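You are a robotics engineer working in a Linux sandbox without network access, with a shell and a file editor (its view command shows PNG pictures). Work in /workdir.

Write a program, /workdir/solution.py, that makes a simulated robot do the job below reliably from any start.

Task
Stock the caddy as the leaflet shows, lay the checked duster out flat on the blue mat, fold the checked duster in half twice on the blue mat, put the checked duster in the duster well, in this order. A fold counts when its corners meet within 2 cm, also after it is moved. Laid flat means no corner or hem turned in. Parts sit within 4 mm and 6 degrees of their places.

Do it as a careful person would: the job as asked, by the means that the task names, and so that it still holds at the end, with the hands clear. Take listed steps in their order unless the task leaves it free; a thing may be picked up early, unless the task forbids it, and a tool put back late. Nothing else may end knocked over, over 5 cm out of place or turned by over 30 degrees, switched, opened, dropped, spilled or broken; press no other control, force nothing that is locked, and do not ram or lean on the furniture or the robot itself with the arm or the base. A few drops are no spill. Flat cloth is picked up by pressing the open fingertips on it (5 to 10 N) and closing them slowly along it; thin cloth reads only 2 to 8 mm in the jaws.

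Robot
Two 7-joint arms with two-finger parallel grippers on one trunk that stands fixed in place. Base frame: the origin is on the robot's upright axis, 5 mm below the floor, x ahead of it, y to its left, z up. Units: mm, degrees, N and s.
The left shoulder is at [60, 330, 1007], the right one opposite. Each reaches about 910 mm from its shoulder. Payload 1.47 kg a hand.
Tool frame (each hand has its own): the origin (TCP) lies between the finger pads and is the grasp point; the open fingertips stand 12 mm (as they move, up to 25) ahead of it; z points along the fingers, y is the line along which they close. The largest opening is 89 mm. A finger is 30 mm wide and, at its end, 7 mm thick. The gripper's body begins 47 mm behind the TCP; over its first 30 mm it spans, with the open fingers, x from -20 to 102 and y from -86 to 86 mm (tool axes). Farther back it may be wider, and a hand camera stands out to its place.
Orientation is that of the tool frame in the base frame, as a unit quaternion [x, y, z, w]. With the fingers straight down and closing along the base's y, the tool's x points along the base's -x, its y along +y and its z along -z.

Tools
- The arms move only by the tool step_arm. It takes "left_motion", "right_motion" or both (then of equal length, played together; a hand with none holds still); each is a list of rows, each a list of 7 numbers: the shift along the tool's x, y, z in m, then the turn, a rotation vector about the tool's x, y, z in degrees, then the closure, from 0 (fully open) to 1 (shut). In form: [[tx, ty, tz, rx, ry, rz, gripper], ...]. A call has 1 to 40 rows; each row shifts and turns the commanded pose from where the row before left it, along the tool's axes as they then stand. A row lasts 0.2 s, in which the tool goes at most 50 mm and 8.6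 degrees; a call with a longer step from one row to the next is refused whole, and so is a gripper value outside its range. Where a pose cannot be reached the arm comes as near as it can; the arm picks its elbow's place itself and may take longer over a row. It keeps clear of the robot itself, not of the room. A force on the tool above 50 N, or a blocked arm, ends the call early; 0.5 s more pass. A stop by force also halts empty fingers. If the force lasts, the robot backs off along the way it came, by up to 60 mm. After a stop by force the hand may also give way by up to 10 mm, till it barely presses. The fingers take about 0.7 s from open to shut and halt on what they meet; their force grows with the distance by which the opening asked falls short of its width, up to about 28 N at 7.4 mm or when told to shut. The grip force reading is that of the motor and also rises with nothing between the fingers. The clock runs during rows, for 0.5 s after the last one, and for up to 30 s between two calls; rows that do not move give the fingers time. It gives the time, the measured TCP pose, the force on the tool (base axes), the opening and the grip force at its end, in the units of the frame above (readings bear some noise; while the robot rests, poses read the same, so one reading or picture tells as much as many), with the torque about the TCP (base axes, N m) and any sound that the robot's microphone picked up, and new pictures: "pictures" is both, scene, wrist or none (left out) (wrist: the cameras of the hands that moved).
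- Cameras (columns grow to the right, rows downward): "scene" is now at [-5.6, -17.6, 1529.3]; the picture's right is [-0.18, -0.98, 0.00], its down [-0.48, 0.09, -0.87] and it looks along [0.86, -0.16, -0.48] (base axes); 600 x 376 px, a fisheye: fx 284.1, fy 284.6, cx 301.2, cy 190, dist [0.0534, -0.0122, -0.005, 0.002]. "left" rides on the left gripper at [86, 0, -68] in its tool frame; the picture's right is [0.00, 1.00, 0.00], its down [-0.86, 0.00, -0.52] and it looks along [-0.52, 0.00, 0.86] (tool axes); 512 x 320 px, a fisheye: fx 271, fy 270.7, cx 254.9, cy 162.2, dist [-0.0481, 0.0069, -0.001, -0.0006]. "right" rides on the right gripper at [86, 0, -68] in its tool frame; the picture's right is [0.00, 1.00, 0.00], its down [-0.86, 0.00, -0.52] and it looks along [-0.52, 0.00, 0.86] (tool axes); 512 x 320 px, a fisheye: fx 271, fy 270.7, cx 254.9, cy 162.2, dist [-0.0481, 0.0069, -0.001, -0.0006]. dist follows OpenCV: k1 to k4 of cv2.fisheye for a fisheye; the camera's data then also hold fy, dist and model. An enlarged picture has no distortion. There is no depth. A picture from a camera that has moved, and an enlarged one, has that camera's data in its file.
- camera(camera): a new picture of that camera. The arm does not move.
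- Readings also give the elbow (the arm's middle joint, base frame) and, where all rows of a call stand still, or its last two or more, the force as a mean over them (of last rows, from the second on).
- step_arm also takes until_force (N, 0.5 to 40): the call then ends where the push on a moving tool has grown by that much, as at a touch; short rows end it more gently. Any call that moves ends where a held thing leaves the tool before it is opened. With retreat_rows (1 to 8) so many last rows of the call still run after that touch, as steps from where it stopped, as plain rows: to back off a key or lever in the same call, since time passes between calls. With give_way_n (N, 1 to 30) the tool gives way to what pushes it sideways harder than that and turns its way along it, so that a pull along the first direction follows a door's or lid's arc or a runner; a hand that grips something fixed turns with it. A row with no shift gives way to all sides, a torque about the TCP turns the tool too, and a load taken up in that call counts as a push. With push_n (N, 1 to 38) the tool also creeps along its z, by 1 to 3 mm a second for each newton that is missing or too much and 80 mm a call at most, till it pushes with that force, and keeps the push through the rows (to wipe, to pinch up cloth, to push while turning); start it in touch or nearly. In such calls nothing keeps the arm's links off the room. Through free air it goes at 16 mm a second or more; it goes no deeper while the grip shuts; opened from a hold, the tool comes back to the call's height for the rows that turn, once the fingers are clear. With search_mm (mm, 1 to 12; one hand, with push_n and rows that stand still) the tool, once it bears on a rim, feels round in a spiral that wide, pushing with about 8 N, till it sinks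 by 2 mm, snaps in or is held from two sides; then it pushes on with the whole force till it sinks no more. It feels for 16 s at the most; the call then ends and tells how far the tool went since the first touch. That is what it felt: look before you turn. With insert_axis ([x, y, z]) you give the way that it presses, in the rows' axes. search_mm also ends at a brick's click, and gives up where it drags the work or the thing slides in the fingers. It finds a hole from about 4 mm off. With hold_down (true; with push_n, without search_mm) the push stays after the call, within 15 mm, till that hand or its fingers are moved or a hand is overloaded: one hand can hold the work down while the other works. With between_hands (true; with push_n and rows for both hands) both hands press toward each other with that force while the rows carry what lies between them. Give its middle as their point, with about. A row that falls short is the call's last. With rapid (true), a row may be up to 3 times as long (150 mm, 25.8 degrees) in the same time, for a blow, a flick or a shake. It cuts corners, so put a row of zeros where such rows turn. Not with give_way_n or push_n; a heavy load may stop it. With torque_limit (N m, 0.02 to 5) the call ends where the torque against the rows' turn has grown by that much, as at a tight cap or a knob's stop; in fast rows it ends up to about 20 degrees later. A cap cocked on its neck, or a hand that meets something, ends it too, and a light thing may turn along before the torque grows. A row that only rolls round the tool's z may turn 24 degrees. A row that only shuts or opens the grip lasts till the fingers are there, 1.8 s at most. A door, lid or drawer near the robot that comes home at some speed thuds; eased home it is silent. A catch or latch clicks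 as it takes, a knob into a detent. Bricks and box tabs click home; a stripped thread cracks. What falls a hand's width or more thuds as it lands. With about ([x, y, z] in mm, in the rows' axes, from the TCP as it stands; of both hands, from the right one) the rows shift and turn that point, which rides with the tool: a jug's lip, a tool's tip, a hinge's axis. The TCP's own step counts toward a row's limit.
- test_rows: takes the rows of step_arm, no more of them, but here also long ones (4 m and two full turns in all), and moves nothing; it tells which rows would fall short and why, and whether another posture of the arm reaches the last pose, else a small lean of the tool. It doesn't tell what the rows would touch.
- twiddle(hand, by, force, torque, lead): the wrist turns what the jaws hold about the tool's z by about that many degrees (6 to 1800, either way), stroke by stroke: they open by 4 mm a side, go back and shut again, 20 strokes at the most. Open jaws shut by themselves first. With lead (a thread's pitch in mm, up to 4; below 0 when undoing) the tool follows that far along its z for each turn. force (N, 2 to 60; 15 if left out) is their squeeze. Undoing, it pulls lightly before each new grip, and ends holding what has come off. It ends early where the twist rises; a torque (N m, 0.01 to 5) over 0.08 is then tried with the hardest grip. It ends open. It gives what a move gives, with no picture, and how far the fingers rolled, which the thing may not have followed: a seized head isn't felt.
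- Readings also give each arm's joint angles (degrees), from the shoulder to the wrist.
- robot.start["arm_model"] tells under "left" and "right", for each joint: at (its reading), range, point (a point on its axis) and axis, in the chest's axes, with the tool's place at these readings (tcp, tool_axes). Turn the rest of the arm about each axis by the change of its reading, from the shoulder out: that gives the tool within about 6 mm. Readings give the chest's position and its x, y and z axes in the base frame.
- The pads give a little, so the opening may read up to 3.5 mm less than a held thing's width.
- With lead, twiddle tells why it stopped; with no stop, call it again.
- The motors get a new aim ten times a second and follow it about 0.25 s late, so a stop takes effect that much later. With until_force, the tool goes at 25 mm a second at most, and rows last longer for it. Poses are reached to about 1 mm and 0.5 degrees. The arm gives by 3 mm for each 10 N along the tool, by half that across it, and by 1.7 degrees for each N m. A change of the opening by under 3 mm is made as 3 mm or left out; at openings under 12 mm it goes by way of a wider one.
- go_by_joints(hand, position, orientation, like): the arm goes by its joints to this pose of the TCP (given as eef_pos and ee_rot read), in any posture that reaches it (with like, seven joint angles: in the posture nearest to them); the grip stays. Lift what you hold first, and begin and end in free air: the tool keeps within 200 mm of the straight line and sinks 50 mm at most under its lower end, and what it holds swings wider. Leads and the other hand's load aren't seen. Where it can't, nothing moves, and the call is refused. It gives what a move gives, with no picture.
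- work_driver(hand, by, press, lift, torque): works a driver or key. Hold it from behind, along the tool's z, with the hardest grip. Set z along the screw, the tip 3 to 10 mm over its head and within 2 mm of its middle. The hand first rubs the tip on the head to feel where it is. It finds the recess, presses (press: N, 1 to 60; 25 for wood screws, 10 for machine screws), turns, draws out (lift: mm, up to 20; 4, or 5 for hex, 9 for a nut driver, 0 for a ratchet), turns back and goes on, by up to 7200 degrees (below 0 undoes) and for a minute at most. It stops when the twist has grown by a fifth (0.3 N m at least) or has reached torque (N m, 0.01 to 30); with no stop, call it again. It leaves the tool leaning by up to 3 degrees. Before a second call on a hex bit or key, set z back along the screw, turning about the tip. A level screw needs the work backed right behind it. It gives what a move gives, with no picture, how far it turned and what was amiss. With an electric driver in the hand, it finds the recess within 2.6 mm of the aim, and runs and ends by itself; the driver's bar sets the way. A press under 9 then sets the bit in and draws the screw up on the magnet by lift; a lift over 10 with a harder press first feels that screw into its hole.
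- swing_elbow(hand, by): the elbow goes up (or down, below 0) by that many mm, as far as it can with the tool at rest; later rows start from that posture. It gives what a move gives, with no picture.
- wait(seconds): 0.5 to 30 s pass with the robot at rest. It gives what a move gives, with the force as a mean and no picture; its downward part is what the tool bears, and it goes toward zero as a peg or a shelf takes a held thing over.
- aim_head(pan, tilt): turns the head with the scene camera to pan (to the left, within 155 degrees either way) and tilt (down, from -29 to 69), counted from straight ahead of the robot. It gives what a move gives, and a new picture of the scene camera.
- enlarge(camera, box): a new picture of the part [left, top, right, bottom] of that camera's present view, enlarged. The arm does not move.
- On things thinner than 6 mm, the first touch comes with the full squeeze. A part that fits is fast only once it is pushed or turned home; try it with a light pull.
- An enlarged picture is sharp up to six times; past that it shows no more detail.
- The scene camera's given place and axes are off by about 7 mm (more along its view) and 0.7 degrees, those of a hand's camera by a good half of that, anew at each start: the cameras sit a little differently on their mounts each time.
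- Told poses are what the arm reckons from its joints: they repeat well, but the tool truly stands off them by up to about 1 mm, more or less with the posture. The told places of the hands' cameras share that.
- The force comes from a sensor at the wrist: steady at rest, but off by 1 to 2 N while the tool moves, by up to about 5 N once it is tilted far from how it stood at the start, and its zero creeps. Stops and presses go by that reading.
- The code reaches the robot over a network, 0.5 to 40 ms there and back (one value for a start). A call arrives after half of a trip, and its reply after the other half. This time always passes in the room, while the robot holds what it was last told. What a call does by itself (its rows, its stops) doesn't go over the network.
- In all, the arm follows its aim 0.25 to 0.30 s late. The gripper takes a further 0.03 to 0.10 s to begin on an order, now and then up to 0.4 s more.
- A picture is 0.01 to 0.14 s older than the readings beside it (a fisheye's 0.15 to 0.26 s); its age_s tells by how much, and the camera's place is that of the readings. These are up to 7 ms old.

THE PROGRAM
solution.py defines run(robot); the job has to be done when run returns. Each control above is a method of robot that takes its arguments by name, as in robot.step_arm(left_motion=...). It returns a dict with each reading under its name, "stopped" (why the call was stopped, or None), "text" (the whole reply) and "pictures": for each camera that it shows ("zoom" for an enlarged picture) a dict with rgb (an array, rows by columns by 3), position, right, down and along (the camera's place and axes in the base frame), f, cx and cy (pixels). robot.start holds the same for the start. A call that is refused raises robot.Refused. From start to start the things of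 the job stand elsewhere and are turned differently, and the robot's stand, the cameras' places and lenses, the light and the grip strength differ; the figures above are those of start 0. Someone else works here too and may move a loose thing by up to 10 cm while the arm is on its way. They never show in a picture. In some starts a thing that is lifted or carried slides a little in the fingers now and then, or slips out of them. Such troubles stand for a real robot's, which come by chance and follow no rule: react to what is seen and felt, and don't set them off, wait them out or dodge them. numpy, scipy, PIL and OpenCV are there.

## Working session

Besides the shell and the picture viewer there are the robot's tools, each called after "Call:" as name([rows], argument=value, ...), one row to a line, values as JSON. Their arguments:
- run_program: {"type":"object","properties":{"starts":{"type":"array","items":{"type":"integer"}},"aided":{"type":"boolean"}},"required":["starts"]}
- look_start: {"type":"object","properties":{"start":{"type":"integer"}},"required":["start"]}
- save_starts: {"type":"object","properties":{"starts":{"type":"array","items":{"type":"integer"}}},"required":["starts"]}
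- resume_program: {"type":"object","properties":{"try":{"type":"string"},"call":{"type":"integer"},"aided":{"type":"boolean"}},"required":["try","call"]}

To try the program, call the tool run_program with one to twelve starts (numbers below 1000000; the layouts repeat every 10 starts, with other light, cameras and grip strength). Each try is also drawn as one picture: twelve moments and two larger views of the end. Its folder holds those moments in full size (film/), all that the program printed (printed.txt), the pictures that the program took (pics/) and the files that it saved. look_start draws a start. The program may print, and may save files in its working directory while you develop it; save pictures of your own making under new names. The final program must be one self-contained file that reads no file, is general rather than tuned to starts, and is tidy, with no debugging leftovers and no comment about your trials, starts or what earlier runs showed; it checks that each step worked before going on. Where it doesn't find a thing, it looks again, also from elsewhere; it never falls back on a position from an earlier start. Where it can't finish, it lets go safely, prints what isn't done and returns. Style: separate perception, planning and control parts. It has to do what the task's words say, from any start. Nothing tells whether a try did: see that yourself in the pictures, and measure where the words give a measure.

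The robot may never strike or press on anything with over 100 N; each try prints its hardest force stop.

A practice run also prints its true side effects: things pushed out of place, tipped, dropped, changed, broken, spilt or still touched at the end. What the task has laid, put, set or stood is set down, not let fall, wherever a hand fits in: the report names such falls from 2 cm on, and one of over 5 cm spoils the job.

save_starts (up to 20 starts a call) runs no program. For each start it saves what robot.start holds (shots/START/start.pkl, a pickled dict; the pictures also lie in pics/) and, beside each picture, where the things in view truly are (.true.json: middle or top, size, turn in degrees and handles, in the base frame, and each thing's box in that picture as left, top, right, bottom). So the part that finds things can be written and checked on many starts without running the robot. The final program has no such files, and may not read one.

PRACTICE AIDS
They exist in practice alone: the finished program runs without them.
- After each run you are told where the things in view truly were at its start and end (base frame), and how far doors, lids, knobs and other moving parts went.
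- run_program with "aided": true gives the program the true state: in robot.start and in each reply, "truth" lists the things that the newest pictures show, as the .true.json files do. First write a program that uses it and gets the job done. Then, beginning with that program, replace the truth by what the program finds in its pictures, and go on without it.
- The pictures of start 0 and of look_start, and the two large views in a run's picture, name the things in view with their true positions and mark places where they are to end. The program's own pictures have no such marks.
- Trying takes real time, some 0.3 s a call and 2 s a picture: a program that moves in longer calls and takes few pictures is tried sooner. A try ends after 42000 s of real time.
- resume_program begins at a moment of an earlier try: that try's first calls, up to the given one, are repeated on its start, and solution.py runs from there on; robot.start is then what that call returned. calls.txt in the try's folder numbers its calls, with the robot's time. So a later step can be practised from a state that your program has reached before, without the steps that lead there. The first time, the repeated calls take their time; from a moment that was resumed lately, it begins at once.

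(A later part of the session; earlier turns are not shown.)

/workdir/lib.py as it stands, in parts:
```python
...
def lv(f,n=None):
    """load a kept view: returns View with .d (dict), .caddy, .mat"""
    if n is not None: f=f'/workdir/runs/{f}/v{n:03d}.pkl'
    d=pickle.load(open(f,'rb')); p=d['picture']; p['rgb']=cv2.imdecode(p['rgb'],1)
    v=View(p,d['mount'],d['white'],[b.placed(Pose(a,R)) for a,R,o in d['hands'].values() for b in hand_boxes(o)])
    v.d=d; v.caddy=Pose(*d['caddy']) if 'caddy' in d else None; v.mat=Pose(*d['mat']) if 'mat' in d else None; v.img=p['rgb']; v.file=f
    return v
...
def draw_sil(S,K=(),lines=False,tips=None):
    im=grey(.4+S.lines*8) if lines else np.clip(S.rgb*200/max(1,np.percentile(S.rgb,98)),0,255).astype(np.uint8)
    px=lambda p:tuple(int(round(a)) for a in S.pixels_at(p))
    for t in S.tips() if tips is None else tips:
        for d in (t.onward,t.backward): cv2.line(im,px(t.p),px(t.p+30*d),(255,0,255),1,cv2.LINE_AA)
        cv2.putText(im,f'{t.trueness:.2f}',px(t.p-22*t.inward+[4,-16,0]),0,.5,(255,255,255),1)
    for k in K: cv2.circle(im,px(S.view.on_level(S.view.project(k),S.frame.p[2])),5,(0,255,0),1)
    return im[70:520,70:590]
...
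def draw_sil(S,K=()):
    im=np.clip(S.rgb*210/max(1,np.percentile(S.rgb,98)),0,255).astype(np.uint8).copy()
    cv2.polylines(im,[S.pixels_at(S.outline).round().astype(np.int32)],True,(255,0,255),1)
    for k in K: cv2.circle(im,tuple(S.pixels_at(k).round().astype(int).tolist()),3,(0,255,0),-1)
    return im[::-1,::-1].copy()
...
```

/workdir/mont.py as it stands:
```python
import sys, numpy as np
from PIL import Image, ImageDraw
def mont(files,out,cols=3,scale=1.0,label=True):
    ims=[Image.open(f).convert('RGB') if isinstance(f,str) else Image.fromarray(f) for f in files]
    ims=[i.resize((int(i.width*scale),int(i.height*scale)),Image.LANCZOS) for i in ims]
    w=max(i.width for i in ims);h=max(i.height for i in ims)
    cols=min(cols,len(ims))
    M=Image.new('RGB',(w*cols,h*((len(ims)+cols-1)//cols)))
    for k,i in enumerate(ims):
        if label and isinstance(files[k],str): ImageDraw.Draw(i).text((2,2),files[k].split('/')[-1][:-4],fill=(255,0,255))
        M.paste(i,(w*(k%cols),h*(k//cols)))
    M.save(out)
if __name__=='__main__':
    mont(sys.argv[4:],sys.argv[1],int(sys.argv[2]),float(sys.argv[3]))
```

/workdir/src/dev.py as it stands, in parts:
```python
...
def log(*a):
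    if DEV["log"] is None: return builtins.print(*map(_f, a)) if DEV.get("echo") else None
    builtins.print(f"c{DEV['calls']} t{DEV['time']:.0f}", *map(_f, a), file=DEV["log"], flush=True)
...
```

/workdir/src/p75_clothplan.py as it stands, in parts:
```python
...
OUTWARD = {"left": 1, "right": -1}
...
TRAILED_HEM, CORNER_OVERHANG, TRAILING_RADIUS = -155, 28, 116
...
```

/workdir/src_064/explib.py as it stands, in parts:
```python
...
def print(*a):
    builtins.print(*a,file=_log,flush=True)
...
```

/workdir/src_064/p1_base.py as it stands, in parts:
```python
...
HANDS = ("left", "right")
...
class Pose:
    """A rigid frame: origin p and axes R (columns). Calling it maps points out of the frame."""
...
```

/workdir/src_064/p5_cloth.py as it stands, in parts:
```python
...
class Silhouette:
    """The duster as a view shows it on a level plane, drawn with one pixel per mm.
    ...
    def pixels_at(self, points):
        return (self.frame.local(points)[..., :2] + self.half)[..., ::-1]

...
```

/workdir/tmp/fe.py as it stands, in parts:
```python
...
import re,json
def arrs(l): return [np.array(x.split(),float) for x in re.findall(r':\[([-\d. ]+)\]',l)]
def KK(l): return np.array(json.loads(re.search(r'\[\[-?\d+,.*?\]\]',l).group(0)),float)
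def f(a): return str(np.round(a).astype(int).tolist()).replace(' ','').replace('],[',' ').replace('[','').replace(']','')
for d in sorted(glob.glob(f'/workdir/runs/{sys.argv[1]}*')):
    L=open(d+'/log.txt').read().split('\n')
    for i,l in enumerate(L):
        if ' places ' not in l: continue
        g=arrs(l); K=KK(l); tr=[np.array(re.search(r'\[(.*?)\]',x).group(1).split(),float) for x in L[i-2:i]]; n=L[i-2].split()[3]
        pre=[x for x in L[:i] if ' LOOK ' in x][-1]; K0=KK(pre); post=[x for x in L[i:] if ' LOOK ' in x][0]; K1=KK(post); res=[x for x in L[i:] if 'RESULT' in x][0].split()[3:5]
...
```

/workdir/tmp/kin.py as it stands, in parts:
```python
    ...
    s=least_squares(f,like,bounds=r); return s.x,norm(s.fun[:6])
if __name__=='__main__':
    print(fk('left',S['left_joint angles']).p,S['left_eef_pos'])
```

```bash
cd /workdir && python3 tmp/fe.py 090 F1; python3 tmp/fe.py 090 F2; cat pick.py; cat lib.py | head -80
```

```text
70 v110 F1 14 2.4 2.10 | held0 7,0,-22 7,13,-15 | placed 13,-3,1 -2,10,6 | free -1,-3,-1 -1,12,5
70 v175 F1 10 2.1 2.40 | held0 6,3,-18 -2,8,-3 | placed -2,9,1 -2,0,9 | free -3,10,-1 0,2,-1
71 v82 F1 10 2.0 2.00 | held0 12,-8,-9 15,6,-10 | placed -6,-8,4 7,4,3 | free -9,2,2 0,7,2
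71 v137 F1 15 2.0 2.00 | held0 2,-6,-3 -1,5,-16 | placed -11,3,9 4,0,15 | free -9,8,2 -3,-4,2
72 v108 F1 5 2.0 2.00 | held0 3,2,-9 2,5,-6 | placed 2,12,5 -7,-3,5 | free 4,14,1 -10,-1,1
72 v164 F1 35 2.0 2.80 | held0 12,-14,-4 4,7,0 | placed 2,-2,4 3,-4,7 | free -33,-4,9 -10,-7,1
73 v86 F1 14 1.9 1.90 | held0 3,-5,3 0,8,-1 | placed -2,0,9 -1,0,6 | free -12,6,1 1,-5,1
73 v127 F1 29 1.9 1.90 | held0 6,0,-8 7,8,-10 | placed 2,5,3 -2,1,3 | free -22,4,8 -32,-2,6
74 v75 F1 18 1.9 2.40 | held0 -2,1,4 -4,12,-18 | placed -3,4,16 -4,-2,10 | free -10,1,0 -4,-12,3
74 v119 F1 21 1.9 1.90 | held0 -10,-7,8 2,7,-10 | placed -14,-1,14 1,4,2 | free -29,-6,5 -19,-2,0
75 v125 F1 12 1.9 1.90 | held0 14,-6,-10 -2,5,6 | placed 8,-2,3 -9,4,11 | free 3,-2,1 -8,-2,1
76 v77 F1 17 1.9 1.90 | held0 6,3,-3 11,13,-12 | placed -25,5,-1 -14,6,9 | free -12,-4,-8 -16,-3,1
76 v143 F1 28 1.9 2.30 | held0 12,1,-6 2,12,14 | placed 7,8,3 -5,5,12 | free -17,-4,9 -14,-1,7
77 v89 F1 16 2.5 2.00 | held0 1,-9,9 13,8,-11 | placed 0,5,14 4,-4,6 | free -8,2,0 -1,-7,0
77 v142 F1 12 2.0 2.00 | held0 1,-11,7 5,2,-3 | placed 0,-6,11 4,-2,7 | free 5,-4,0 -2,-4,0
78 v88 F1 12 2.0 2.00 | held0 0,3,-7 1,7,-5 | placed 0,9,8 -4,-1,5 | free 5,1,0 -2,3,0
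78 v159 F1 13 2.0 2.00 | held0 4,-2,-11 0,2,-7 | placed -4,4,0 -7,0,8 | free -7,-5,0 3,0,0
79 v78 F1 115 3.1 1.90 | held0 3,-9,-22 0,3,-10 | placed 141,64,1 18,176,5 | free 48,48,1 -11,64,1
79 v131 F1 9 1.9 1.90 | held0 12,-2,-14 -3,2,-10 | placed -3,8,1 -20,-5,2 | free -11,3,1 -21,-1,3
70 v115 F2 21 2.4 2.80 | held0 9,3,-11 5,12,-2 | placed -5,0,2 1,15,5 | free -8,4,2 -17,16,-1
70 v180 F2 21 3.1 2.80 | held0 -1,0,-8 6,3,-17 | placed -11,3,4 -9,1,-1 | free -13,13,4 0,-3,-1
71 v87 F2 8 2.3 2.90 | held0 8,2,-3 8,-1,-14 | placed -9,-2,6 -12,-3,3 | free -14,3,3 -8,-1,2
71 v142 F2 12 2.3 2.90 | held0 9,4,-9 8,2,0 | placed -10,-6,5 -6,-4,11 | free -14,-8,3 -14,-6,2
72 v113 F2 9 3.6 4.00 | held0 3,-1,-4 9,4,-13 | placed -12,-6,7 -13,-4,2 | free -11,2,3 -11,1,1
72 v169 F2 39 3.2 3.20 | held0 11,-4,2 11,32,2 | placed -11,-13,8 -11,26,7 | free -33,4,14 -25,-9,2
73 v91 F2 13 3.6 3.60 | held0 10,5,-14 4,9,3 | placed -11,-2,1 -8,8,10 | free -8,6,3 -1,0,1
73 v132 F2 32 3.1 2.90 | held0 7,-4,5 5,20,1 | placed -11,3,10 -12,27,7 | free -14,-1,1 -9,31,1
74 v80 F2 38 3.2 2.70 | held0 -1,5,12 4,-1,-5 | placed -16,3,19 -8,-5,5 | free -40,15,6 -16,-2,2
74 v124 F2 30 3.2 3.50 | held0 -4,18,11 3,2,-1 | placed -14,2,18 -4,-19,11 | free -16,-28,18 -8,-14,3
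75 v130 F2 31 3.3 3.30 | held0 7,8,-5 11,6,-13 | placed -29,16,4 -18,11,2 | free -32,22,7 -13,-2,1
76 v82 F2 14 3.4 2.70 | held0 1,0,-2 11,4,-13 | placed -14,0,13 -14,-3,6 | free -15,3,6 -8,7,2
76 v148 F2 35 3.4 4.20 | held0 -3,19,-3 7,-2,-2 | placed -18,12,6 -2,-12,10 | free -30,8,1 -19,13,1
77 v94 F2 29 2.8 2.80 | held0 6,3,9 11,-3,-5 | placed 1,1,14 8,-6,4 | free -8,17,11 4,2,3
77 v147 F2 17 2.8 3.20 | held0 8,1,9 9,7,-6 | placed 6,1,15 3,6,6 | free -4,7,8 0,7,0
78 v164 F2 42 2.8 3.60 | held0 2,0,-13 8,-5,-8 | placed -12,8,3 -3,4,6 | free -25,40,12 -17,6,1
79 v136 F2 13 2.5 3.10 | held0 6,7,-8 12,0,-9 | placed -12,11,5 -4,4,5 | free -10,7,5 -7,-1,4
"""pick.py size cols run:n,n,n[:crop] ..."""
from lib import *
size,cols=int(sys.argv[1]),int(sys.argv[2]); ims=[]
for a in sys.argv[3:]:
    r,ns=a.split(':')
    for n in ns.split(','):
        if not os.path.exists(f'runs/{r}/v{int(n.rstrip("z")):03d}.pkl'): continue
        z=n.endswith('z'); v=lv(r,int(n.rstrip('z'))); im=bright(v.img).copy(); K=tk(v)
        for k,c in zip(K,((0,255,0),(255,0,255),(0,255,255),(255,255,255))): cv2.circle(im,tuple(int(a) for a in np.clip(v.project(k),-99,999)),2 if z else 3,c,-1)
        if z:
            t=[t for t in v.d['truth'] if t['name']=='checked duster'][0]; u=v.project(np.array(t['centre'])); h=int(max(np.abs(v.project(np.array(t['corners']))-u).max()*1.25,70)); im=cv2.getRectSubPix(im,(2*h,2*h),tuple(map(float,u)))
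        im=cv2.resize(im,(size,size),interpolation=cv2.INTER_AREA); cv2.putText(im,f"{r.split('start')[-1]}:{n} {v.d['tag']}",(2,12),0,.42,(255,0,255),1); ims.append(im)
mont(ims,'/workdir/tmp/a.png',cols)
import glob,pickle,time,sys
for _f in sorted(glob.glob('/workdir/src/p[0-9]*.py'))+['/workdir/src/dev.py']: exec(compile(open(_f).read(),_f,'exec'))
from mont import mont
DEV['echo']=True
np.set_printoptions(precision=2,suppress=True,linewidth=170)
def load(s): return pickle.load(open(f'/workdir/runs/008_start{s}/views.pkl','rb'))
def tr(S,n): return [t for t in S['truth'] if t['name']==n]
def lv(f,n=None):
    """load a kept view: returns View with .d (dict), .caddy, .mat"""
    if n is not None: f=f'/workdir/runs/{f}/v{n:03d}.pkl'
    d=pickle.load(open(f,'rb')); p=d['picture']; p['rgb']=cv2.imdecode(p['rgb'],1)
    v=View(p,d['mount'],d['white'],[b.placed(Pose(a,R)) for a,R,o in d['hands'].values() for b in hand_boxes(o)])
    v.d=d; v.caddy=Pose(*d['caddy']) if 'caddy' in d else None; v.mat=Pose(*d['mat']) if 'mat' in d else None; v.img=p['rgb']; v.file=f
    return v
def draw_rims(v,frame,rims,img=None,col=(255,0,255)):
    img=v.img.copy() if img is None else img
    for r in rims:
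        for u in v.project(frame(r.points()[0])): cv2.circle(img,(int(u[0]*8),int(u[1]*8)),8,col,-1,cv2.LINE_AA,3)
    return img
def grey(a): return np.dstack([np.clip(a*255,0,255).astype(np.uint8)]*3)
def tf(v,name):
    t=[t for t in v.d['truth'] if t['name']==name]
    return Pose(t[0]['top'],turn_z(t[0]['yaw']+90)) if t else None
def tk(v):
    t=[t for t in v.d['truth'] if t['name']=='checked duster']
    return np.array(t[0]['own_corners']) if t else np.zeros((0,3))
def draw_sil(S,K=(),lines=False,tips=None):
    im=grey(.4+S.lines*8) if lines else np.clip(S.rgb*200/max(1,np.percentile(S.rgb,98)),0,255).astype(np.uint8)
    px=lambda p:tuple(int(round(a)) for a in S.pixels_at(p))
    for t in S.tips() if tips is None else tips:
        for d in (t.onward,t.backward): cv2.line(im,px(t.p),px(t.p+30*d),(255,0,255),1,cv2.LINE_AA)
        cv2.putText(im,f'{t.trueness:.2f}',px(t.p-22*t.inward+[4,-16,0]),0,.5,(255,255,255),1)
    for k in K: cv2.circle(im,px(S.view.on_level(S.view.project(k),S.frame.p[2])),5,(0,255,0),1)
    return im[70:520,70:590]
def sil(v): return Silhouette(v, v.mat * Pose([-6, -4, 0]), MAT_SIZE / 2 + [7, 10])
def draw_sil(S,K=()):
    im=np.clip(S.rgb*210/max(1,np.percentile(S.rgb,98)),0,255).astype(np.uint8).copy()
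    cv2.polylines(im,[S.pixels_at(S.outline).round().astype(np.int32)],True,(255,0,255),1)
    for k in K: cv2.circle(im,tuple(S.pixels_at(k).round().astype(int).tolist()),3,(0,255,0),-1)
    return im[::-1,::-1].copy()
def states(run):
    out=[]
    with open(f'/workdir/runs/{run}/states.pkl','rb') as f:
        while True:
            try: out.append(pickle.load(f))
            except EOFError: return out
def bright(im,size=None):
    im=np.clip(im*min(2.5,210/np.percentile(im,98)),0,255).astype(np.uint8)
    return im if size is None else cv2.resize(im,size,interpolation=cv2.INTER_AREA)
def draw_part(v,part,pose,size=150,half=75,poses=()):
    im=bright(v.img).copy(); u=v.project(pose.p); h=half*v.scale_at(pose.p)
    M=np.array([[size/2/h,0,size/2-u[0]*size/2/h],[0,size/2/h,size/2-u[1]*size/2/h]]); im=cv2.warpAffine(im,M,(size,size))
    for P,c in zip((pose,*poses),((0,255,0),(255,0,255))):
        for q in v.project(P(part.contour(P.local(v.pose.p))[0]))@M[:,:2].T+M[:,2]: cv2.circle(im,tuple((q*8).astype(int).tolist()),4,c,-1,cv2.LINE_AA,3)
    return im
```

```bash
cd /workdir && python3 pick.py 300 5 090_start72:163,164,165,166z,108 090_start73:126,127,128,129z 090_start71:87 090_start74:79,80,81,82z 090_start74:119 090_start78:163,164,165,166z 090_start76:143
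```

```text
(no output)
```

View /workdir/tmp/a.png

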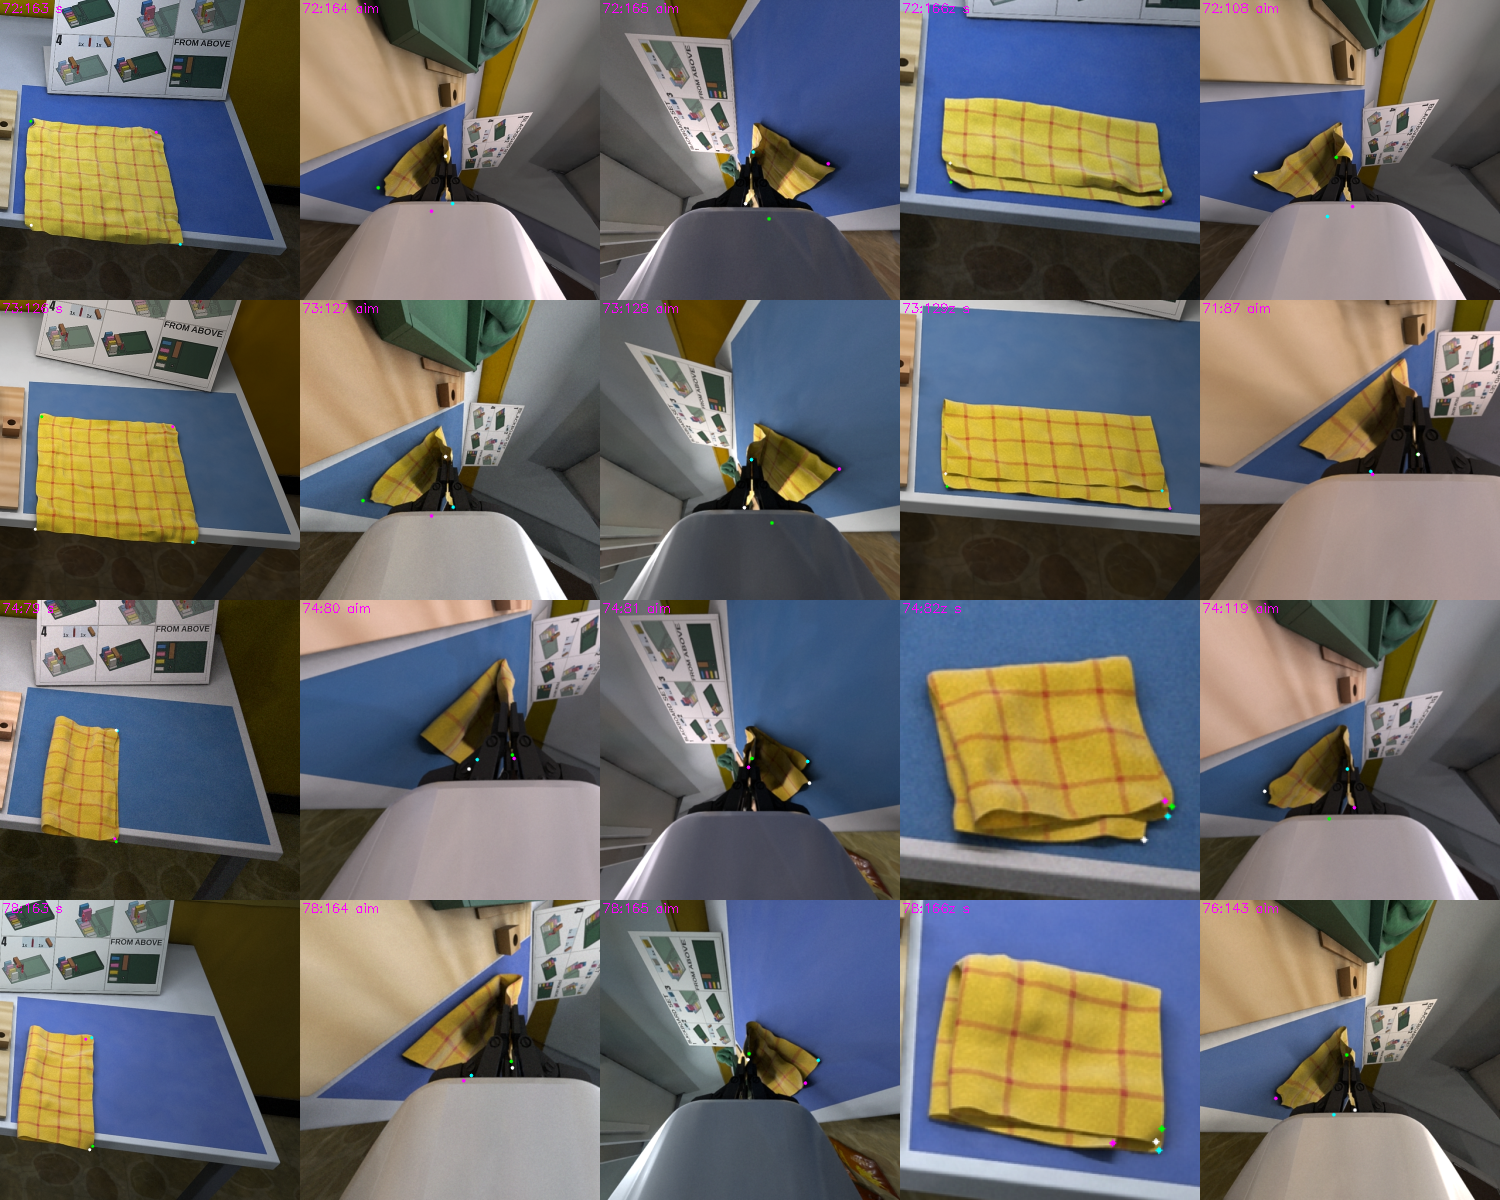

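```bash
cd /workdir && cat > tmp/aim.py <<'E'
import sys; sys.path.insert(0,'/workdir')
from lib import *
import re,json
def arrs(l): return [np.array(x.split(),float) for x in re.findall(r':\[([-\d. ]+)\]',l)]
def KK(l): return np.array(json.loads(re.search(r'\[\[-?\d+,.*?\]\]',l).group(0)),float)
def f(a): return str(np.round(a).astype(int).tolist()).replace(' ','').replace('],[',' ').replace('[','').replace(']','')
def aims(run):
  for d in sorted(glob.glob(f'/workdir/runs/{run}*')):
    L=open(d+'/log.txt').read().split('\n')
    for i,l in enumerate(L):
        if ' places ' not in l: continue
        g=arrs(l); K=KK(l); tr=[np.array(re.search(r'\[(.*?)\]',x).group(1).split(),float) for x in L[i-2:i]]; n=int(L[i-2].split()[3])
        pre=[x for x in L[:i] if ' LOOK ' in x][-1]; K0=KK(pre); post=[x for x in L[i:] if ' LOOK ' in x][0]; K1=KK(post); res=[x for x in L[i:] if 'RESULT' in x][0].split()[3:5]
        yield dict(run=d.split('/')[-1],n=n,g=g,K=K,K0=K0,K1=K1,tr=tr,res=res)
if __name__=='__main__':
  ims=[]
  for a in aims(sys.argv[1]):
    if a['res'][0]!=sys.argv[2]: continue
    K,K1,K0,tr=a['K'],a['K1'],a['K0'],np.array(a['tr'])
    free=np.argsort(-K[:,2])[2:]
    if sys.argv[2]=='F1': free=free[np.argsort(-K[free,1])]; s=[0,1]
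    else: s=[1,1]
    print(a['run'][-2:],a['n'],a['res'][1],'target',f(tr[:,:2]),'| free at aim',f(K[free]-tr[s]),'| moved',f(K1[free]-K[free]), '| pair before',f(K0[free[0]]-K0[free[1]]) if s[0] else f(K0[free,2]))
    for k,h in enumerate(HANDS):
        v=lv(a['run'],a['n']+k); y=a['g'][2+k][1]
        S=Silhouette(v,v.mat*Pose([TRAILED_HEM+25,y-OUTWARD[h]*15,0]),(70,55))
        im=draw_sil(S)[::-1,::-1].copy()
        for q in K[free]: cv2.circle(im,tuple(S.pixels_at(v.mat(q)).round().astype(int).tolist()),2,(0,255,0),-1)
        cv2.circle(im,tuple(S.pixels_at(v.mat(tr[k])).round().astype(int).tolist()),2,(255,0,0),-1)
        im=cv2.resize(im[::-1,::-1].copy(),None,fx=1.35,fy=1.35); cv2.putText(im,f"{a['run'][-2:]}:{a['n']+k}",(2,12),0,.42,(255,255,255),1); ims.append(im)
  mont(ims,'/workdir/tmp/a.png',10)
E
python3 tmp/aim.py 090 F1
```

```text
70 110 14.00 target -147,209 -159,-84 | free at aim 0,-3,-1 3,15,9 | moved -1,0,0 -4,-3,-4 | pair before 7,2
70 175 10.00 target -171,186 -166,-91 | free at aim 2,8,-1 2,4,-1 | moved -5,2,0 -2,-2,0 | pair before 10,8
71 82 10.00 target -151,248 -174,-46 | free at aim 1,2,2 0,8,2 | moved -10,0,0 0,-1,0 | pair before 12,11
71 137 15.00 target -161,193 -173,-78 | free at aim 9,6,2 3,-1,7 | moved -18,2,0 -6,-3,-5 | pair before 10,2
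72 108 5.00 target -170,169 -168,-105 | free at aim 5,11,1 2,-1,1 | moved -1,3,0 -12,0,0 | pair before 10,6
72 164 35.00 target -142,199 -154,-72 | free at aim -24,-4,11 7,-6,1 | moved -9,0,-2 -17,-1,0 | pair before 3,11
73 86 14.00 target -170,181 -168,-100 | free at aim 2,4,1 1,-3,1 | moved -14,2,0 0,-2,0 | pair before 11,15
73 127 29.00 target -161,193 -156,-86 | free at aim -15,3,8 0,0,6 | moved -7,1,0 -31,-2,0 | pair before 1,1
74 75 18.00 target -167,195 -160,-76 | free at aim 6,-1,0 -2,-12,5 | moved -16,2,0 -1,0,-2 | pair before 4,7
74 119 21.00 target -141,201 -170,-82 | free at aim -27,-4,4 2,4,0 | moved -2,-2,1 -21,-6,0 | pair before 5,16
75 125 12.00 target -165,219 -171,-65 | free at aim 4,-4,1 3,-1,1 | moved -1,2,0 -11,-1,0 | pair before 17,12
76 77 17.00 target -196,163 -172,-113 | free at aim 9,-2,1 1,-2,5 | moved -21,-2,-9 -17,-1,-4 | pair before 8,14
76 143 28.00 target -153,176 -154,-105 | free at aim -18,-6,9 4,1,6 | moved 1,1,0 -18,-2,1 | pair before 2,1
77 89 16.00 target -154,212 -161,-61 | free at aim 2,-4,0 -2,-6,0 | moved -9,6,0 1,-1,0 | pair before 5,8
77 142 12.00 target -166,200 -160,-82 | free at aim 8,-6,0 2,0,0 | moved -3,1,0 -4,-3,0 | pair before 9,13
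78 88 12.00 target -171,170 -162,-106 | free at aim 15,-2,0 -2,3,3 | moved -10,3,0 0,0,-3 | pair before 8,2
78 159 13.00 target -174,217 -177,-63 | free at aim 4,-3,0 6,1,0 | moved -11,-2,0 -3,-1,0 | pair before 11,12
79 78 115.00 target -157,145 -173,-139 | free at aim 0,2,1 2,-1,1 | moved 48,46,0 -13,65,0 | pair before 14,13
79 131 9.00 target -165,159 -155,-117 | free at aim 6,-4,1 -9,-2,4 | moved -17,7,0 -12,1,-1 | pair before 16,1
```

View /workdir/tmp/a.png

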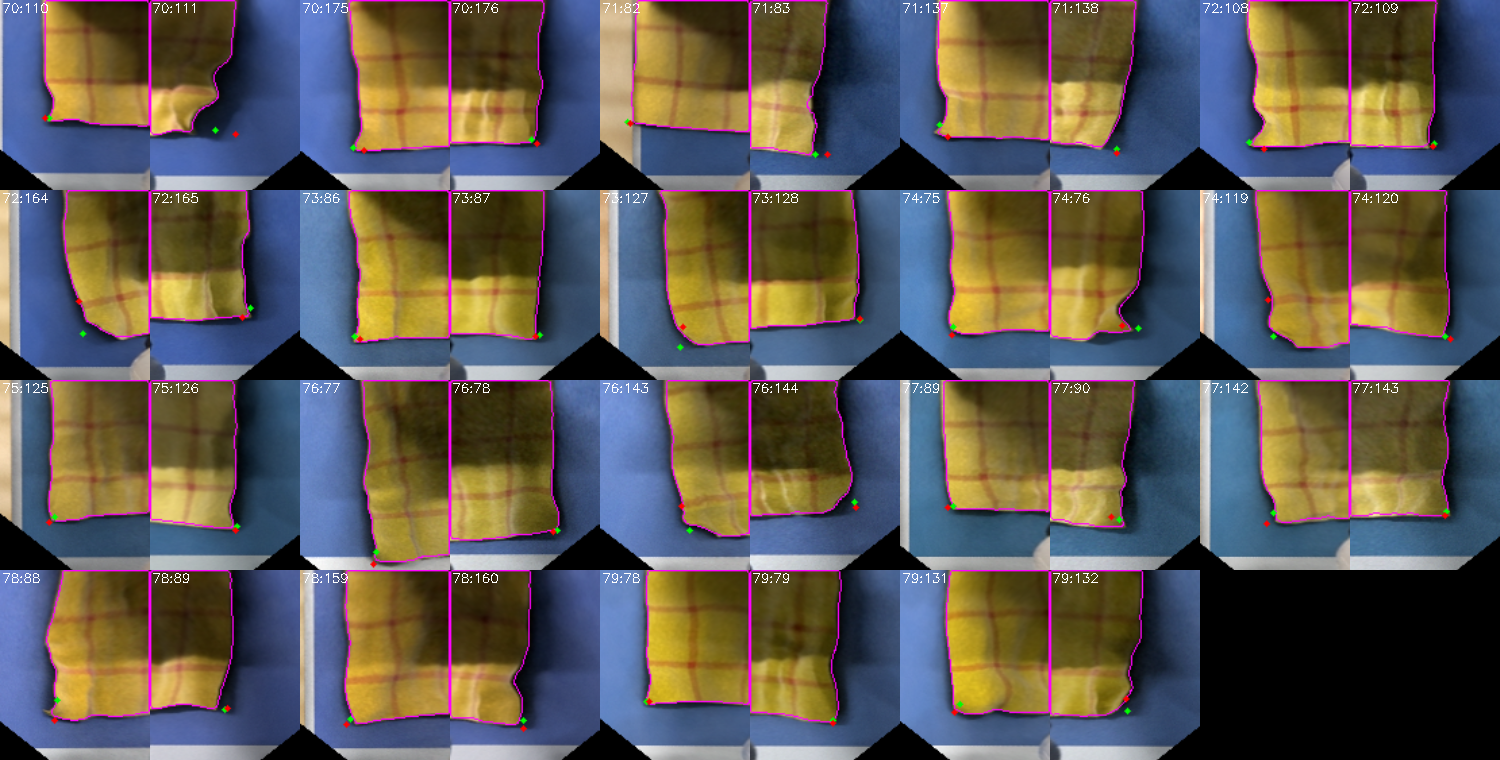

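```bash
cd /workdir && cat mksite.py tmp/site.py; cat src/explib.py | head -30; tail -3 runs/090_start73/calls.txt; sed -n 330,336p runs/090_start73/calls.txt | cut -c1-150
```

```text
import sys,glob,pickle,numpy as np
m={};w={}
for f in sorted(glob.glob(f'/workdir/runs/{sys.argv[1]}/v*.pkl')):
    d=pickle.load(open(f,'rb')); m[d['name']]=np.array(d['mount']).tolist(); w[d['name']]=np.array(d['white']).tolist()
    if 'mounts' in d: m={k:np.array(v).tolist() for k,v in d['mounts'].items()}
open('/workdir/tmp/site.py','w').write(f'''def resume_site(robot):
    site = DEV["site"] = Site(robot); site.cameras.aim_head(8, 48)
    site.caddy, site.mat = Pose{tuple(a.tolist() for a in d['caddy'])}, Pose{tuple(a.tolist() for a in d['mat'])}
    site.cameras.mounts = {{k: np.array(v) for k, v in {m}.items()}}; site.cameras.whites = {{k: np.array(v) for k, v in {w}.items()}}
    return site
''')
def resume_site(robot):
    site = DEV["site"] = Site(robot); site.cameras.aim_head(8, 48)
    site.caddy, site.mat = Pose([733.8021207879266, 261.56614369259023, 765.5744725849617], [[0.999993912895613, -0.0034891505729980387, 0.0], [0.0034891505729980387, 0.999993912895613, 0.0], [0.0, 0.0, 1.0]]), Pose([703.7093237591292, -167.56064617491637, 749.556215228786], [[0.9999925306146875, -0.0038650633673251197, 0.0], [0.0038650633673251197, 0.9999925306146875, 0.0], [0.0, 0.0, 1.0]])
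    site.cameras.mounts = {k: np.array(v) for k, v in {'scene': [-4.38884989777944, -0.7334201205069171, -12.605981400368224, 0.16862912966549265, -0.5154699236432269, -0.49307219964649907], 'left': [1.9957609362327464, 2.0865112307010545, -15.54760025210246, -0.2745954219843042, 0.09015046477536649, 0.08901497161725386], 'right': [1.270367429523669, 0.9712264392641161, -4.90548472755788, 0.02945061327724282, -0.023088625458178264, -0.18180152191850255]}.items()}; site.cameras.whites = {k: np.array(v) for k, v in {'scene': [0.9848604798316956, 0.9974449872970581, 1.0126073360443115], 'left': [1.0043832063674927, 1.0071450471878052, 0.9883139729499817], 'right': [0.9990615844726562, 0.9956901669502258, 1.0054457187652588]}.items()}
    return site
import numpy as np, pickle, time, cv2
from scipy.spatial.transform import Rotation as Rot, Slerp

def orient(o):
    """o = (yaw, tx, ty): tool x heading, lean of fingers toward +x, +y in degrees."""
    return Rot.from_rotvec([o[2], -o[1], 0], degrees=True) * Rot.from_euler('z', o[0], degrees=True) * Rot.from_quat([1, 0, 0, 0])

def project(pic, P):
    d = np.asarray(P, float) - pic['position']
    x, y, z = d @ pic['right'], d @ pic['down'], d @ pic['along']
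    if pic.get('model') == 'fisheye':
        r = np.hypot(x, y) + 1e-9; t = np.arctan2(r, z); k = pic['dist']
        td = t * (1 + k[0]*t**2 + k[1]*t**4 + k[2]*t**6 + k[3]*t**8)
        return np.stack([pic['cx'] + pic['f']*td*x/r, pic['cy'] + pic['fy']*td*y/r], -1)
    return np.stack([pic['cx'] + pic['f']*x/z, pic['cy'] + pic['f']*y/z], -1)

class Ctl:
    def __init__(s, robot):
        s.r = robot; s.last = robot.start
        s.p = {h: np.array(robot.start[h+'_eef_pos'], float) for h in ('left','right')}
        s.o = {}
        for h in s.p:
            R=Rot.from_quat(robot.start[h+'_ee_rot']); z=R.apply([0,0,1])
            a=np.degrees(np.arccos(min(1,-z[2]))); n=np.hypot(z[0],z[1])+1e-9
            tx,ty=a*z[0]/n,a*z[1]/n
            x=(Rot.from_rotvec([ty,-tx,0],degrees=True).inv()*R).apply([1,0,0])
            yaw=np.degrees(np.arctan2(x[1],x[0]))
            j=robot.start[h+'_joint angles'][6]
            guess = (j-30) if h=='left' else -(j-30)
            yaw += 360*np.round((guess-yaw)/360)
632 1323.9 s step_arm
633 1325.0 s step_arm
634 1327.2 s step_arm
330 683.6 s enlarge
331 687.6 s step_arm
332 687.6 s enlarge
333 690.4 s step_arm
334 692.0 s step_arm
335 693.7 s step_arm
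336 695.6 s step_arm
```

```bash
cd /workdir && python3 tmp/aim.py 090 F2
```

```text
70 115 21.00 target -167,214 -148,73 | free at aim 2,4,5 -6,16,4 | moved -10,0,-3 -11,0,-5 | pair before 2,1,1
70 180 21.00 target -167,214 -145,60 | free at aim -4,17,15 4,-1,-1 | moved -9,-4,-11 -4,-2,0 | pair before -1,0,-10
71 87 8.00 target -167,227 -164,85 | free at aim 4,6,14 5,0,6 | moved -18,-3,-11 -13,-1,-4 | pair before -2,-7,0
71 142 12.00 target -150,230 -150,100 | free at aim 0,-10,3 -2,-4,2 | moved -13,1,0 -12,-1,0 | pair before 5,-5,-13
72 113 9.00 target -176,215 -164,76 | free at aim 2,3,6 2,2,1 | moved -13,-1,-3 -13,-1,0 | pair before -1,-4,-4
72 169 39.00 target -165,242 -159,101 | free at aim -10,6,13 -3,-7,3 | moved -23,-2,1 -22,-2,-1 | pair before 7,-18,-4
73 91 13.00 target -170,213 -158,64 | free at aim 1,10,14 8,0,1 | moved -9,-3,-11 -9,0,0 | pair before 6,1,-5
73 132 32.00 target -165,257 -170,90 | free at aim 2,0,1 5,32,1 | moved -16,-1,0 -14,-1,0 | pair before 4,-28,3
74 80 38.00 target -153,169 -134,29 | free at aim -20,20,11 -2,0,5 | moved -21,-5,-5 -14,-2,-3 | pair before 9,1,-7
74 124 30.00 target -158,164 -142,51 | free at aim -8,-20,23 -1,-8,6 | moved -8,-8,-5 -7,-6,-3 | pair before 7,-21,-2
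75 130 31.00 target -175,120 -148,-35 | free at aim -15,25,11 2,0,1 | moved -17,-3,-4 -15,-2,0 | pair before 6,1,-10
76 82 14.00 target -175,220 -159,68 | free at aim 1,6,14 4,9,5 | moved -16,-3,-8 -12,-2,-3 | pair before 10,-3,-6
76 148 35.00 target -162,209 -173,76 | free at aim 2,7,1 12,13,1 | moved -32,1,0 -31,0,0 | pair before 7,-8,-7
77 94 29.00 target -170,109 -159,-30 | free at aim -4,19,13 8,2,7 | moved -4,-2,-2 -4,0,-4 | pair before 5,-6,-4
77 147 17.00 target -156,119 -157,-25 | free at aim 5,9,16 1,7,1 | moved -9,-2,-8 -1,0,-1 | pair before 1,-7,-7
78 164 42.00 target -164,225 -149,64 | free at aim -11,38,12 -1,4,4 | moved -14,2,0 -16,2,-3 | pair before 1,11,-7
79 136 13.00 target -154,91 -158,-56 | free at aim 0,8,9 0,0,8 | moved -10,-1,-4 -7,-1,-4 | pair before -4,-1,1
```

View /workdir/tmp/a.png

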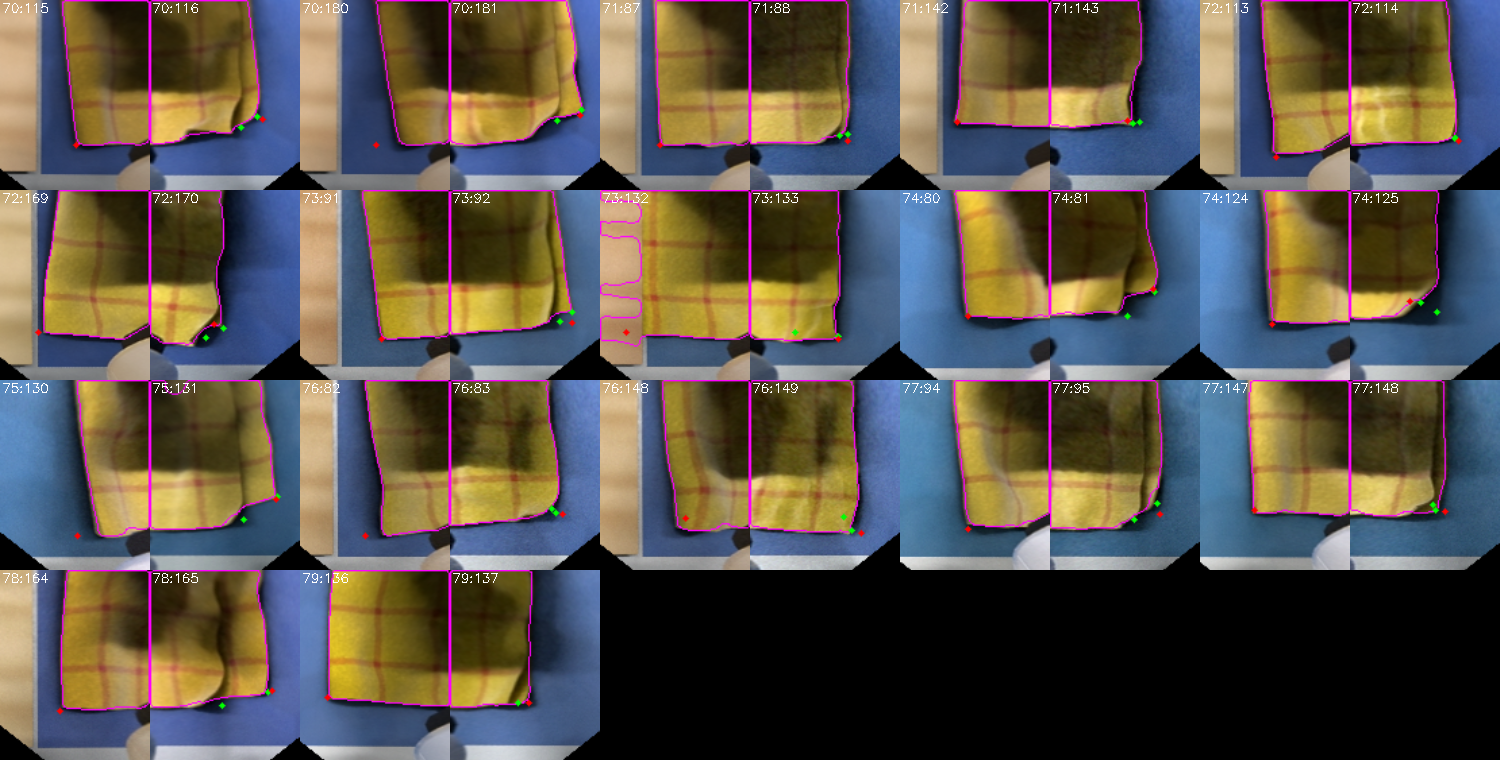

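```bash
cd /workdir; cp -r src src_090; cat tmp/kin.py; sed -n 1,143p src/p6_plan.py; grep -n "def tool_pose" -A22 src/p1_base.py; grep -n "def hand_boxes" -A22 src/p2_models.py; grep -n "^BOARD" -A6 src/p2_models.py
```

```text
import sys; sys.path.insert(0,'/workdir')
from lib import *
from scipy.optimize import least_squares
S=pickle.load(open(sorted(glob.glob('/workdir/shots/*/start.pkl'))[0],'rb'))
AM=S['arm_model']
def fk(hand,q):
    m=AM[hand]; T=Pose()
    for ax,at,p,a in zip(m['axis'],m['at'],m['point'],q):
        R=turn(unit(ax)*(a-at)); p=np.array(p); T=T*Pose(p-R@p,R)
    return Pose([0,0,1007])*T*Pose(m['tcp'],np.array(m['tool_axes']).T)
def ik(hand,pose,like,w=0.02):
    like=np.array(like,float)
    def f(q):
        e=pose.inverse()*fk(hand,q); return np.r_[e.p,3*Rotation.from_matrix(e.R).as_rotvec(degrees=True),w*(q-like)]
    r=np.array(AM[hand]['range']).T
    s=least_squares(f,like,bounds=r); return s.x,norm(s.fun[:6])
if __name__=='__main__':
    print(fk('left',S['left_joint angles']).p,S['left_eef_pos'])


# ======================================================================================
# Planning: what the arms can reach
# ======================================================================================

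SHOULDERS = {"left": vec(60, 330, 1007), "right": vec(60, -330, 1007)}
FINGERS_DOWN = np.diag([1.0, -1.0, -1.0])


def leaning(lean):
    """The turn that leans downward fingers toward the level vector lean, by its length."""
    return turn([lean[1], -lean[0], 0])


def tool_pose(p, yaw=0.0, lean=(0, 0)):
    """A tool pose whose camera side points along yaw."""
    return Pose(p, leaning(lean) @ turn_z(yaw) @ FINGERS_DOWN)


def azimuth(hand, point):
    return heading(point - SHOULDERS[hand])


def tool_coordinates(hand, pose, roll=0.0):
    """Position, yaw and lean of a tool pose, with the yaw that needs the wrist's roll nearest to roll."""
    along = pose.R[:, 2]
    lean = np.degrees(np.arccos(np.clip(-along[2], -1, 1))) * unit(along[:2])
    middle = azimuth(hand, pose.p) + roll
    return np.r_[pose.p, middle + wrap(heading(leaning(-lean) @ pose.R[:, 0]) - middle), lean]


def wrist_roll(hand, pose):
    return tool_coordinates(hand, pose)[3] - azimuth(hand, pose.p)


def wrist_place(hand, pose):
    along = pose.R[:, 2]
    flange = pose.p - 247 * along
    inward = SHOULDERS[hand] - flange
    return flange + 76 * unit(inward - (inward @ along) * along)


def spare_reach(hand, pose):
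    """How much farther the arm could stretch at this tool pose; negative if it is out of reach."""
    return 640 - float(norm(wrist_place(hand, pose) - SHOULDERS[hand]))


def wrist_bend(hand, pose):
    """The angle from the tool up to the forearm; where it passes zero, the wrist flips over."""
    arm = wrist_place(hand, pose) - SHOULDERS[hand]
    span = norm(arm)
    forearm = np.arcsin(arm[2] / span) - np.arccos(min((351 ** 2 + span ** 2 - 298 ** 2) / (2 * 351 * span), 1))
    return float(np.degrees(forearm - np.arctan2(pose.R[2, 2], pose.R[:2, 2] @ unit(arm[:2])))) - 13


def reachable(hand, pose):
    return spare_reach(hand, pose) >= 0 and wrist_bend(hand, pose) >= 8 and abs(wrist_roll(hand, pose)) <= 145


def within_reach(hand, pose):
    """The pose, leaned away from the shoulder by as little as brings it within reach."""
    for lean in range(0, 80, 2):
        leaned = Pose(pose.p, leaning(lean * toward(azimuth(hand, pose.p))) @ pose.R)
        if spare_reach(hand, leaned) >= 0:
            break
    return leaned


PARKED = {"left": tool_pose([540, 600, 1100]), "right": tool_pose([540, -590, 1100])}
PARKED_JOINTS = [-30, 15, 0, 80, 0, 85, -30]
CLEAR_OF_MAT = {"left": tool_pose([600, 400, 1080]), "right": PARKED["right"]}


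class Relief:
    """The heights of the things on the table, as a map with a margin round each of them."""
    CORNER, CELL, SHAPE = vec(200, -800), 2.0, (520, 900)

    def __init__(self, mat, boxes, margin=4):
        self.mat, self.level = mat, mat.p[2]
        self.heights = np.full(self.SHAPE, self.level, np.float32)
        for corners in sorted((box.corners() for box in boxes), key=lambda c: c[:, 2].max()):
            cells = 16 * (corners[:, :2] - self.CORNER)[:, ::-1] / self.CELL
            cv2.fillConvexPoly(self.heights, cv2.convexHull(cells.astype(np.int32)), corners[:, 2].max(), shift=4)
        across = 2 * int(margin / self.CELL) + 1
        self.heights = cv2.dilate(self.heights, cv2.getStructuringElement(cv2.MORPH_ELLIPSE, (across, across)))

    def bears(self, points):
        """Which points lie between the table's front edge, just before the mat, and the end of the arms' reach."""
        return np.abs(self.mat.local(points)[..., 0] - 35) < MAT_SIZE[0] / 2 + 75

    def clearance(self, points):
        cells = np.clip(np.rint((points[..., :2] - self.CORNER) / self.CELL), 0, np.subtract(self.SHAPE, 1)).astype(int)
        return (points[..., 2] - self.heights[cells[..., 0], cells[..., 1]]).min(-1)

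    def under_hand(self, pose, opening):
        """How far the hand could sink from this pose before it touches something."""
        return self.clearance(pose(hand_points(round(opening))))


@dataclass
class Option:
    """A pose that a hand could take, and how much speaks against it."""
    hand: str
    pose: Pose
    cost: float

    def balls(self):
        """The hand and the arm as balls (x, y, z, radius)."""
        wrist, shoulder = wrist_place(self.hand, self.pose), SHOULDERS[self.hand]
        elbow = (wrist + shoulder) / 2 + UP * np.sqrt(max(325 ** 2 - norm(wrist - shoulder) ** 2 / 4, 0))
        return np.vstack([np.column_stack([self.pose(HAND_BALLS[:, :3]), HAND_BALLS[:, 3]]),
                          np.insert(np.linspace([wrist, shoulder], elbow, 6).reshape(-1, 3), 3, ARM_RADIUS, axis=1)])


def arm_gap(a, b, rise=0):
    """The least distance between two arms, with the first raised by rise."""
    return float((norm(a.balls[:, None, :3] + rise * UP - b.balls[:, :3]) - a.balls[:, None, 3] - b.balls[:, 3]).min())


def choose(options, rises=(0,)):
    """The cheapest choice of one option for each hand in which the arms keep clear of each other."""
    for choice in sorted(itertools.product(*options), key=lambda c: sum(option.cost for option in c)):
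        if len(choice) == 1 or all(arm_gap(*choice, rise) > 20 for rise in rises):
            return {option.hand: option for option in choice}
    raise Trouble("the hands cannot get there")


def moving_order(starts, paths):
    """Whether the hands best follow their paths together or one after the other, as groups of hands."""
    def room(order):
        stands, gaps = {hand: [Option(hand, starts[hand], 0)] for hand in HANDS}, []
        for group in order:
            for hand in group:
                knots = [tool_coordinates(hand, within_reach(hand, pose)) for pose in (starts[hand], *paths[hand])]
                stands[hand] = [Option(hand, tool_pose(c[:3], c[3], c[4:]), 0)
                                for a, b in zip(knots, knots[1:]) for c in np.linspace(a, b, 9)[1:]]
            gaps += [arm_gap(*(s[min(k, len(s) - 1)] for s in stands.values())) for k in range(len(stands[group[0]]))]
            stands = {hand: s[-1:] for hand, s in stands.items()}
        return np.minimum(np.array(gaps) - 70, 0).min()

    return max([[list(paths)], *([[hand] for hand in order] for order in itertools.permutations(paths))], key=room)
170:def hand_boxes(opening):
171-    """A hand's shape in its tool frame."""
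172-    tip, gap, boxes = fingertip_lead(opening), opening / 2, []
173-    for s in (-1, 1):
174-        boxes += [Box.spanning((-15, 15), (s * gap, s * (gap + 11)), (tip - 38, tip), "finger"),
175-                  Box(Pose([0, s * (gap + 22), tip - 62], turn([35 * s, 0, 0])), vec(26, 16, 52), "finger"),
176-                  Box.spanning((-8, 8), (0, s * (gap + 42)), (tip - 95, tip - 77))]
177-    return boxes + [Box.spanning((-23, 23), (-50, 50), (-90, -45)), Box.spanning((-38, 38), (-48, 48), (-250, -90)),
178-                    Box.spanning((-56, -30), (-18, 18), (-117, -75)), Box.spanning((66, 107), (-18, 18), (-97, -57))]
179-
180-
181-@functools.lru_cache(maxsize=None)
182-def hand_points(opening):
183-    """Points all over a hand's surface in its tool frame, with some room round all but the fingers."""
184-    points = []
185-    for box in hand_boxes(opening):
186-        size, spacing = (box.size, 5) if box.kind == "finger" else (box.size + 10, 10)
187-        grid = np.array(list(itertools.product(*(np.linspace(-1, 1, int(s / spacing) + 2) for s in size))))
188-        points.append(box.pose(grid[np.abs(grid).max(1) == 1] * size / 2))
189-    return np.vstack(points)
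190-
191-
192-# A nearly shut hand as balls (x, y, z, radius) in its tool frame.
20:BOARD_LEVEL, TABLE_LEVEL = -5, -16
21-CADDY = [Box.spanning((-111, 111), (-111, 253), (BOARD_LEVEL, 0), "green"),
22-         *walls(BORE, (17.5, 17.5), 9, BORE_HEIGHT, "green"),
23-         *walls((0, 0), (WELL_SIZE, WELL_SIZE), 5, WELL_HEIGHT, "green"),
24-         *walls(TRAY, (113.5, 39.5), 3.5, TRAY_HEIGHT, "green"),
25-         *(wall for colour, at in SOCKETS.items() for wall in walls(at, (26.2, 60.2), 3.6, SOCKET_HEIGHT, colour))]
26-CADDY_RIMS = [Rim((0, 0, WELL_HEIGHT), (222, 222), "green"), Rim((*BORE, BORE_HEIGHT), (35.5, 35.5), "bright"),
--
37:BOARD = [Box.spanning((-218, 122), (-179, 321), (TABLE_LEVEL, BOARD_LEVEL)),
38-         *(wall.placed(Pose(BOARD_LEVEL * UP)) for wall in walls(STAND, (18, 18), 9, 24, "")),
39-         *(Box(Pose([x, y, -1]), vec(7, 34, 8)) for x in (-189, -156) for y in (15, 103, 191, 279))]
40-
41-
42-@dataclass(eq=False)
43-class Part:
```

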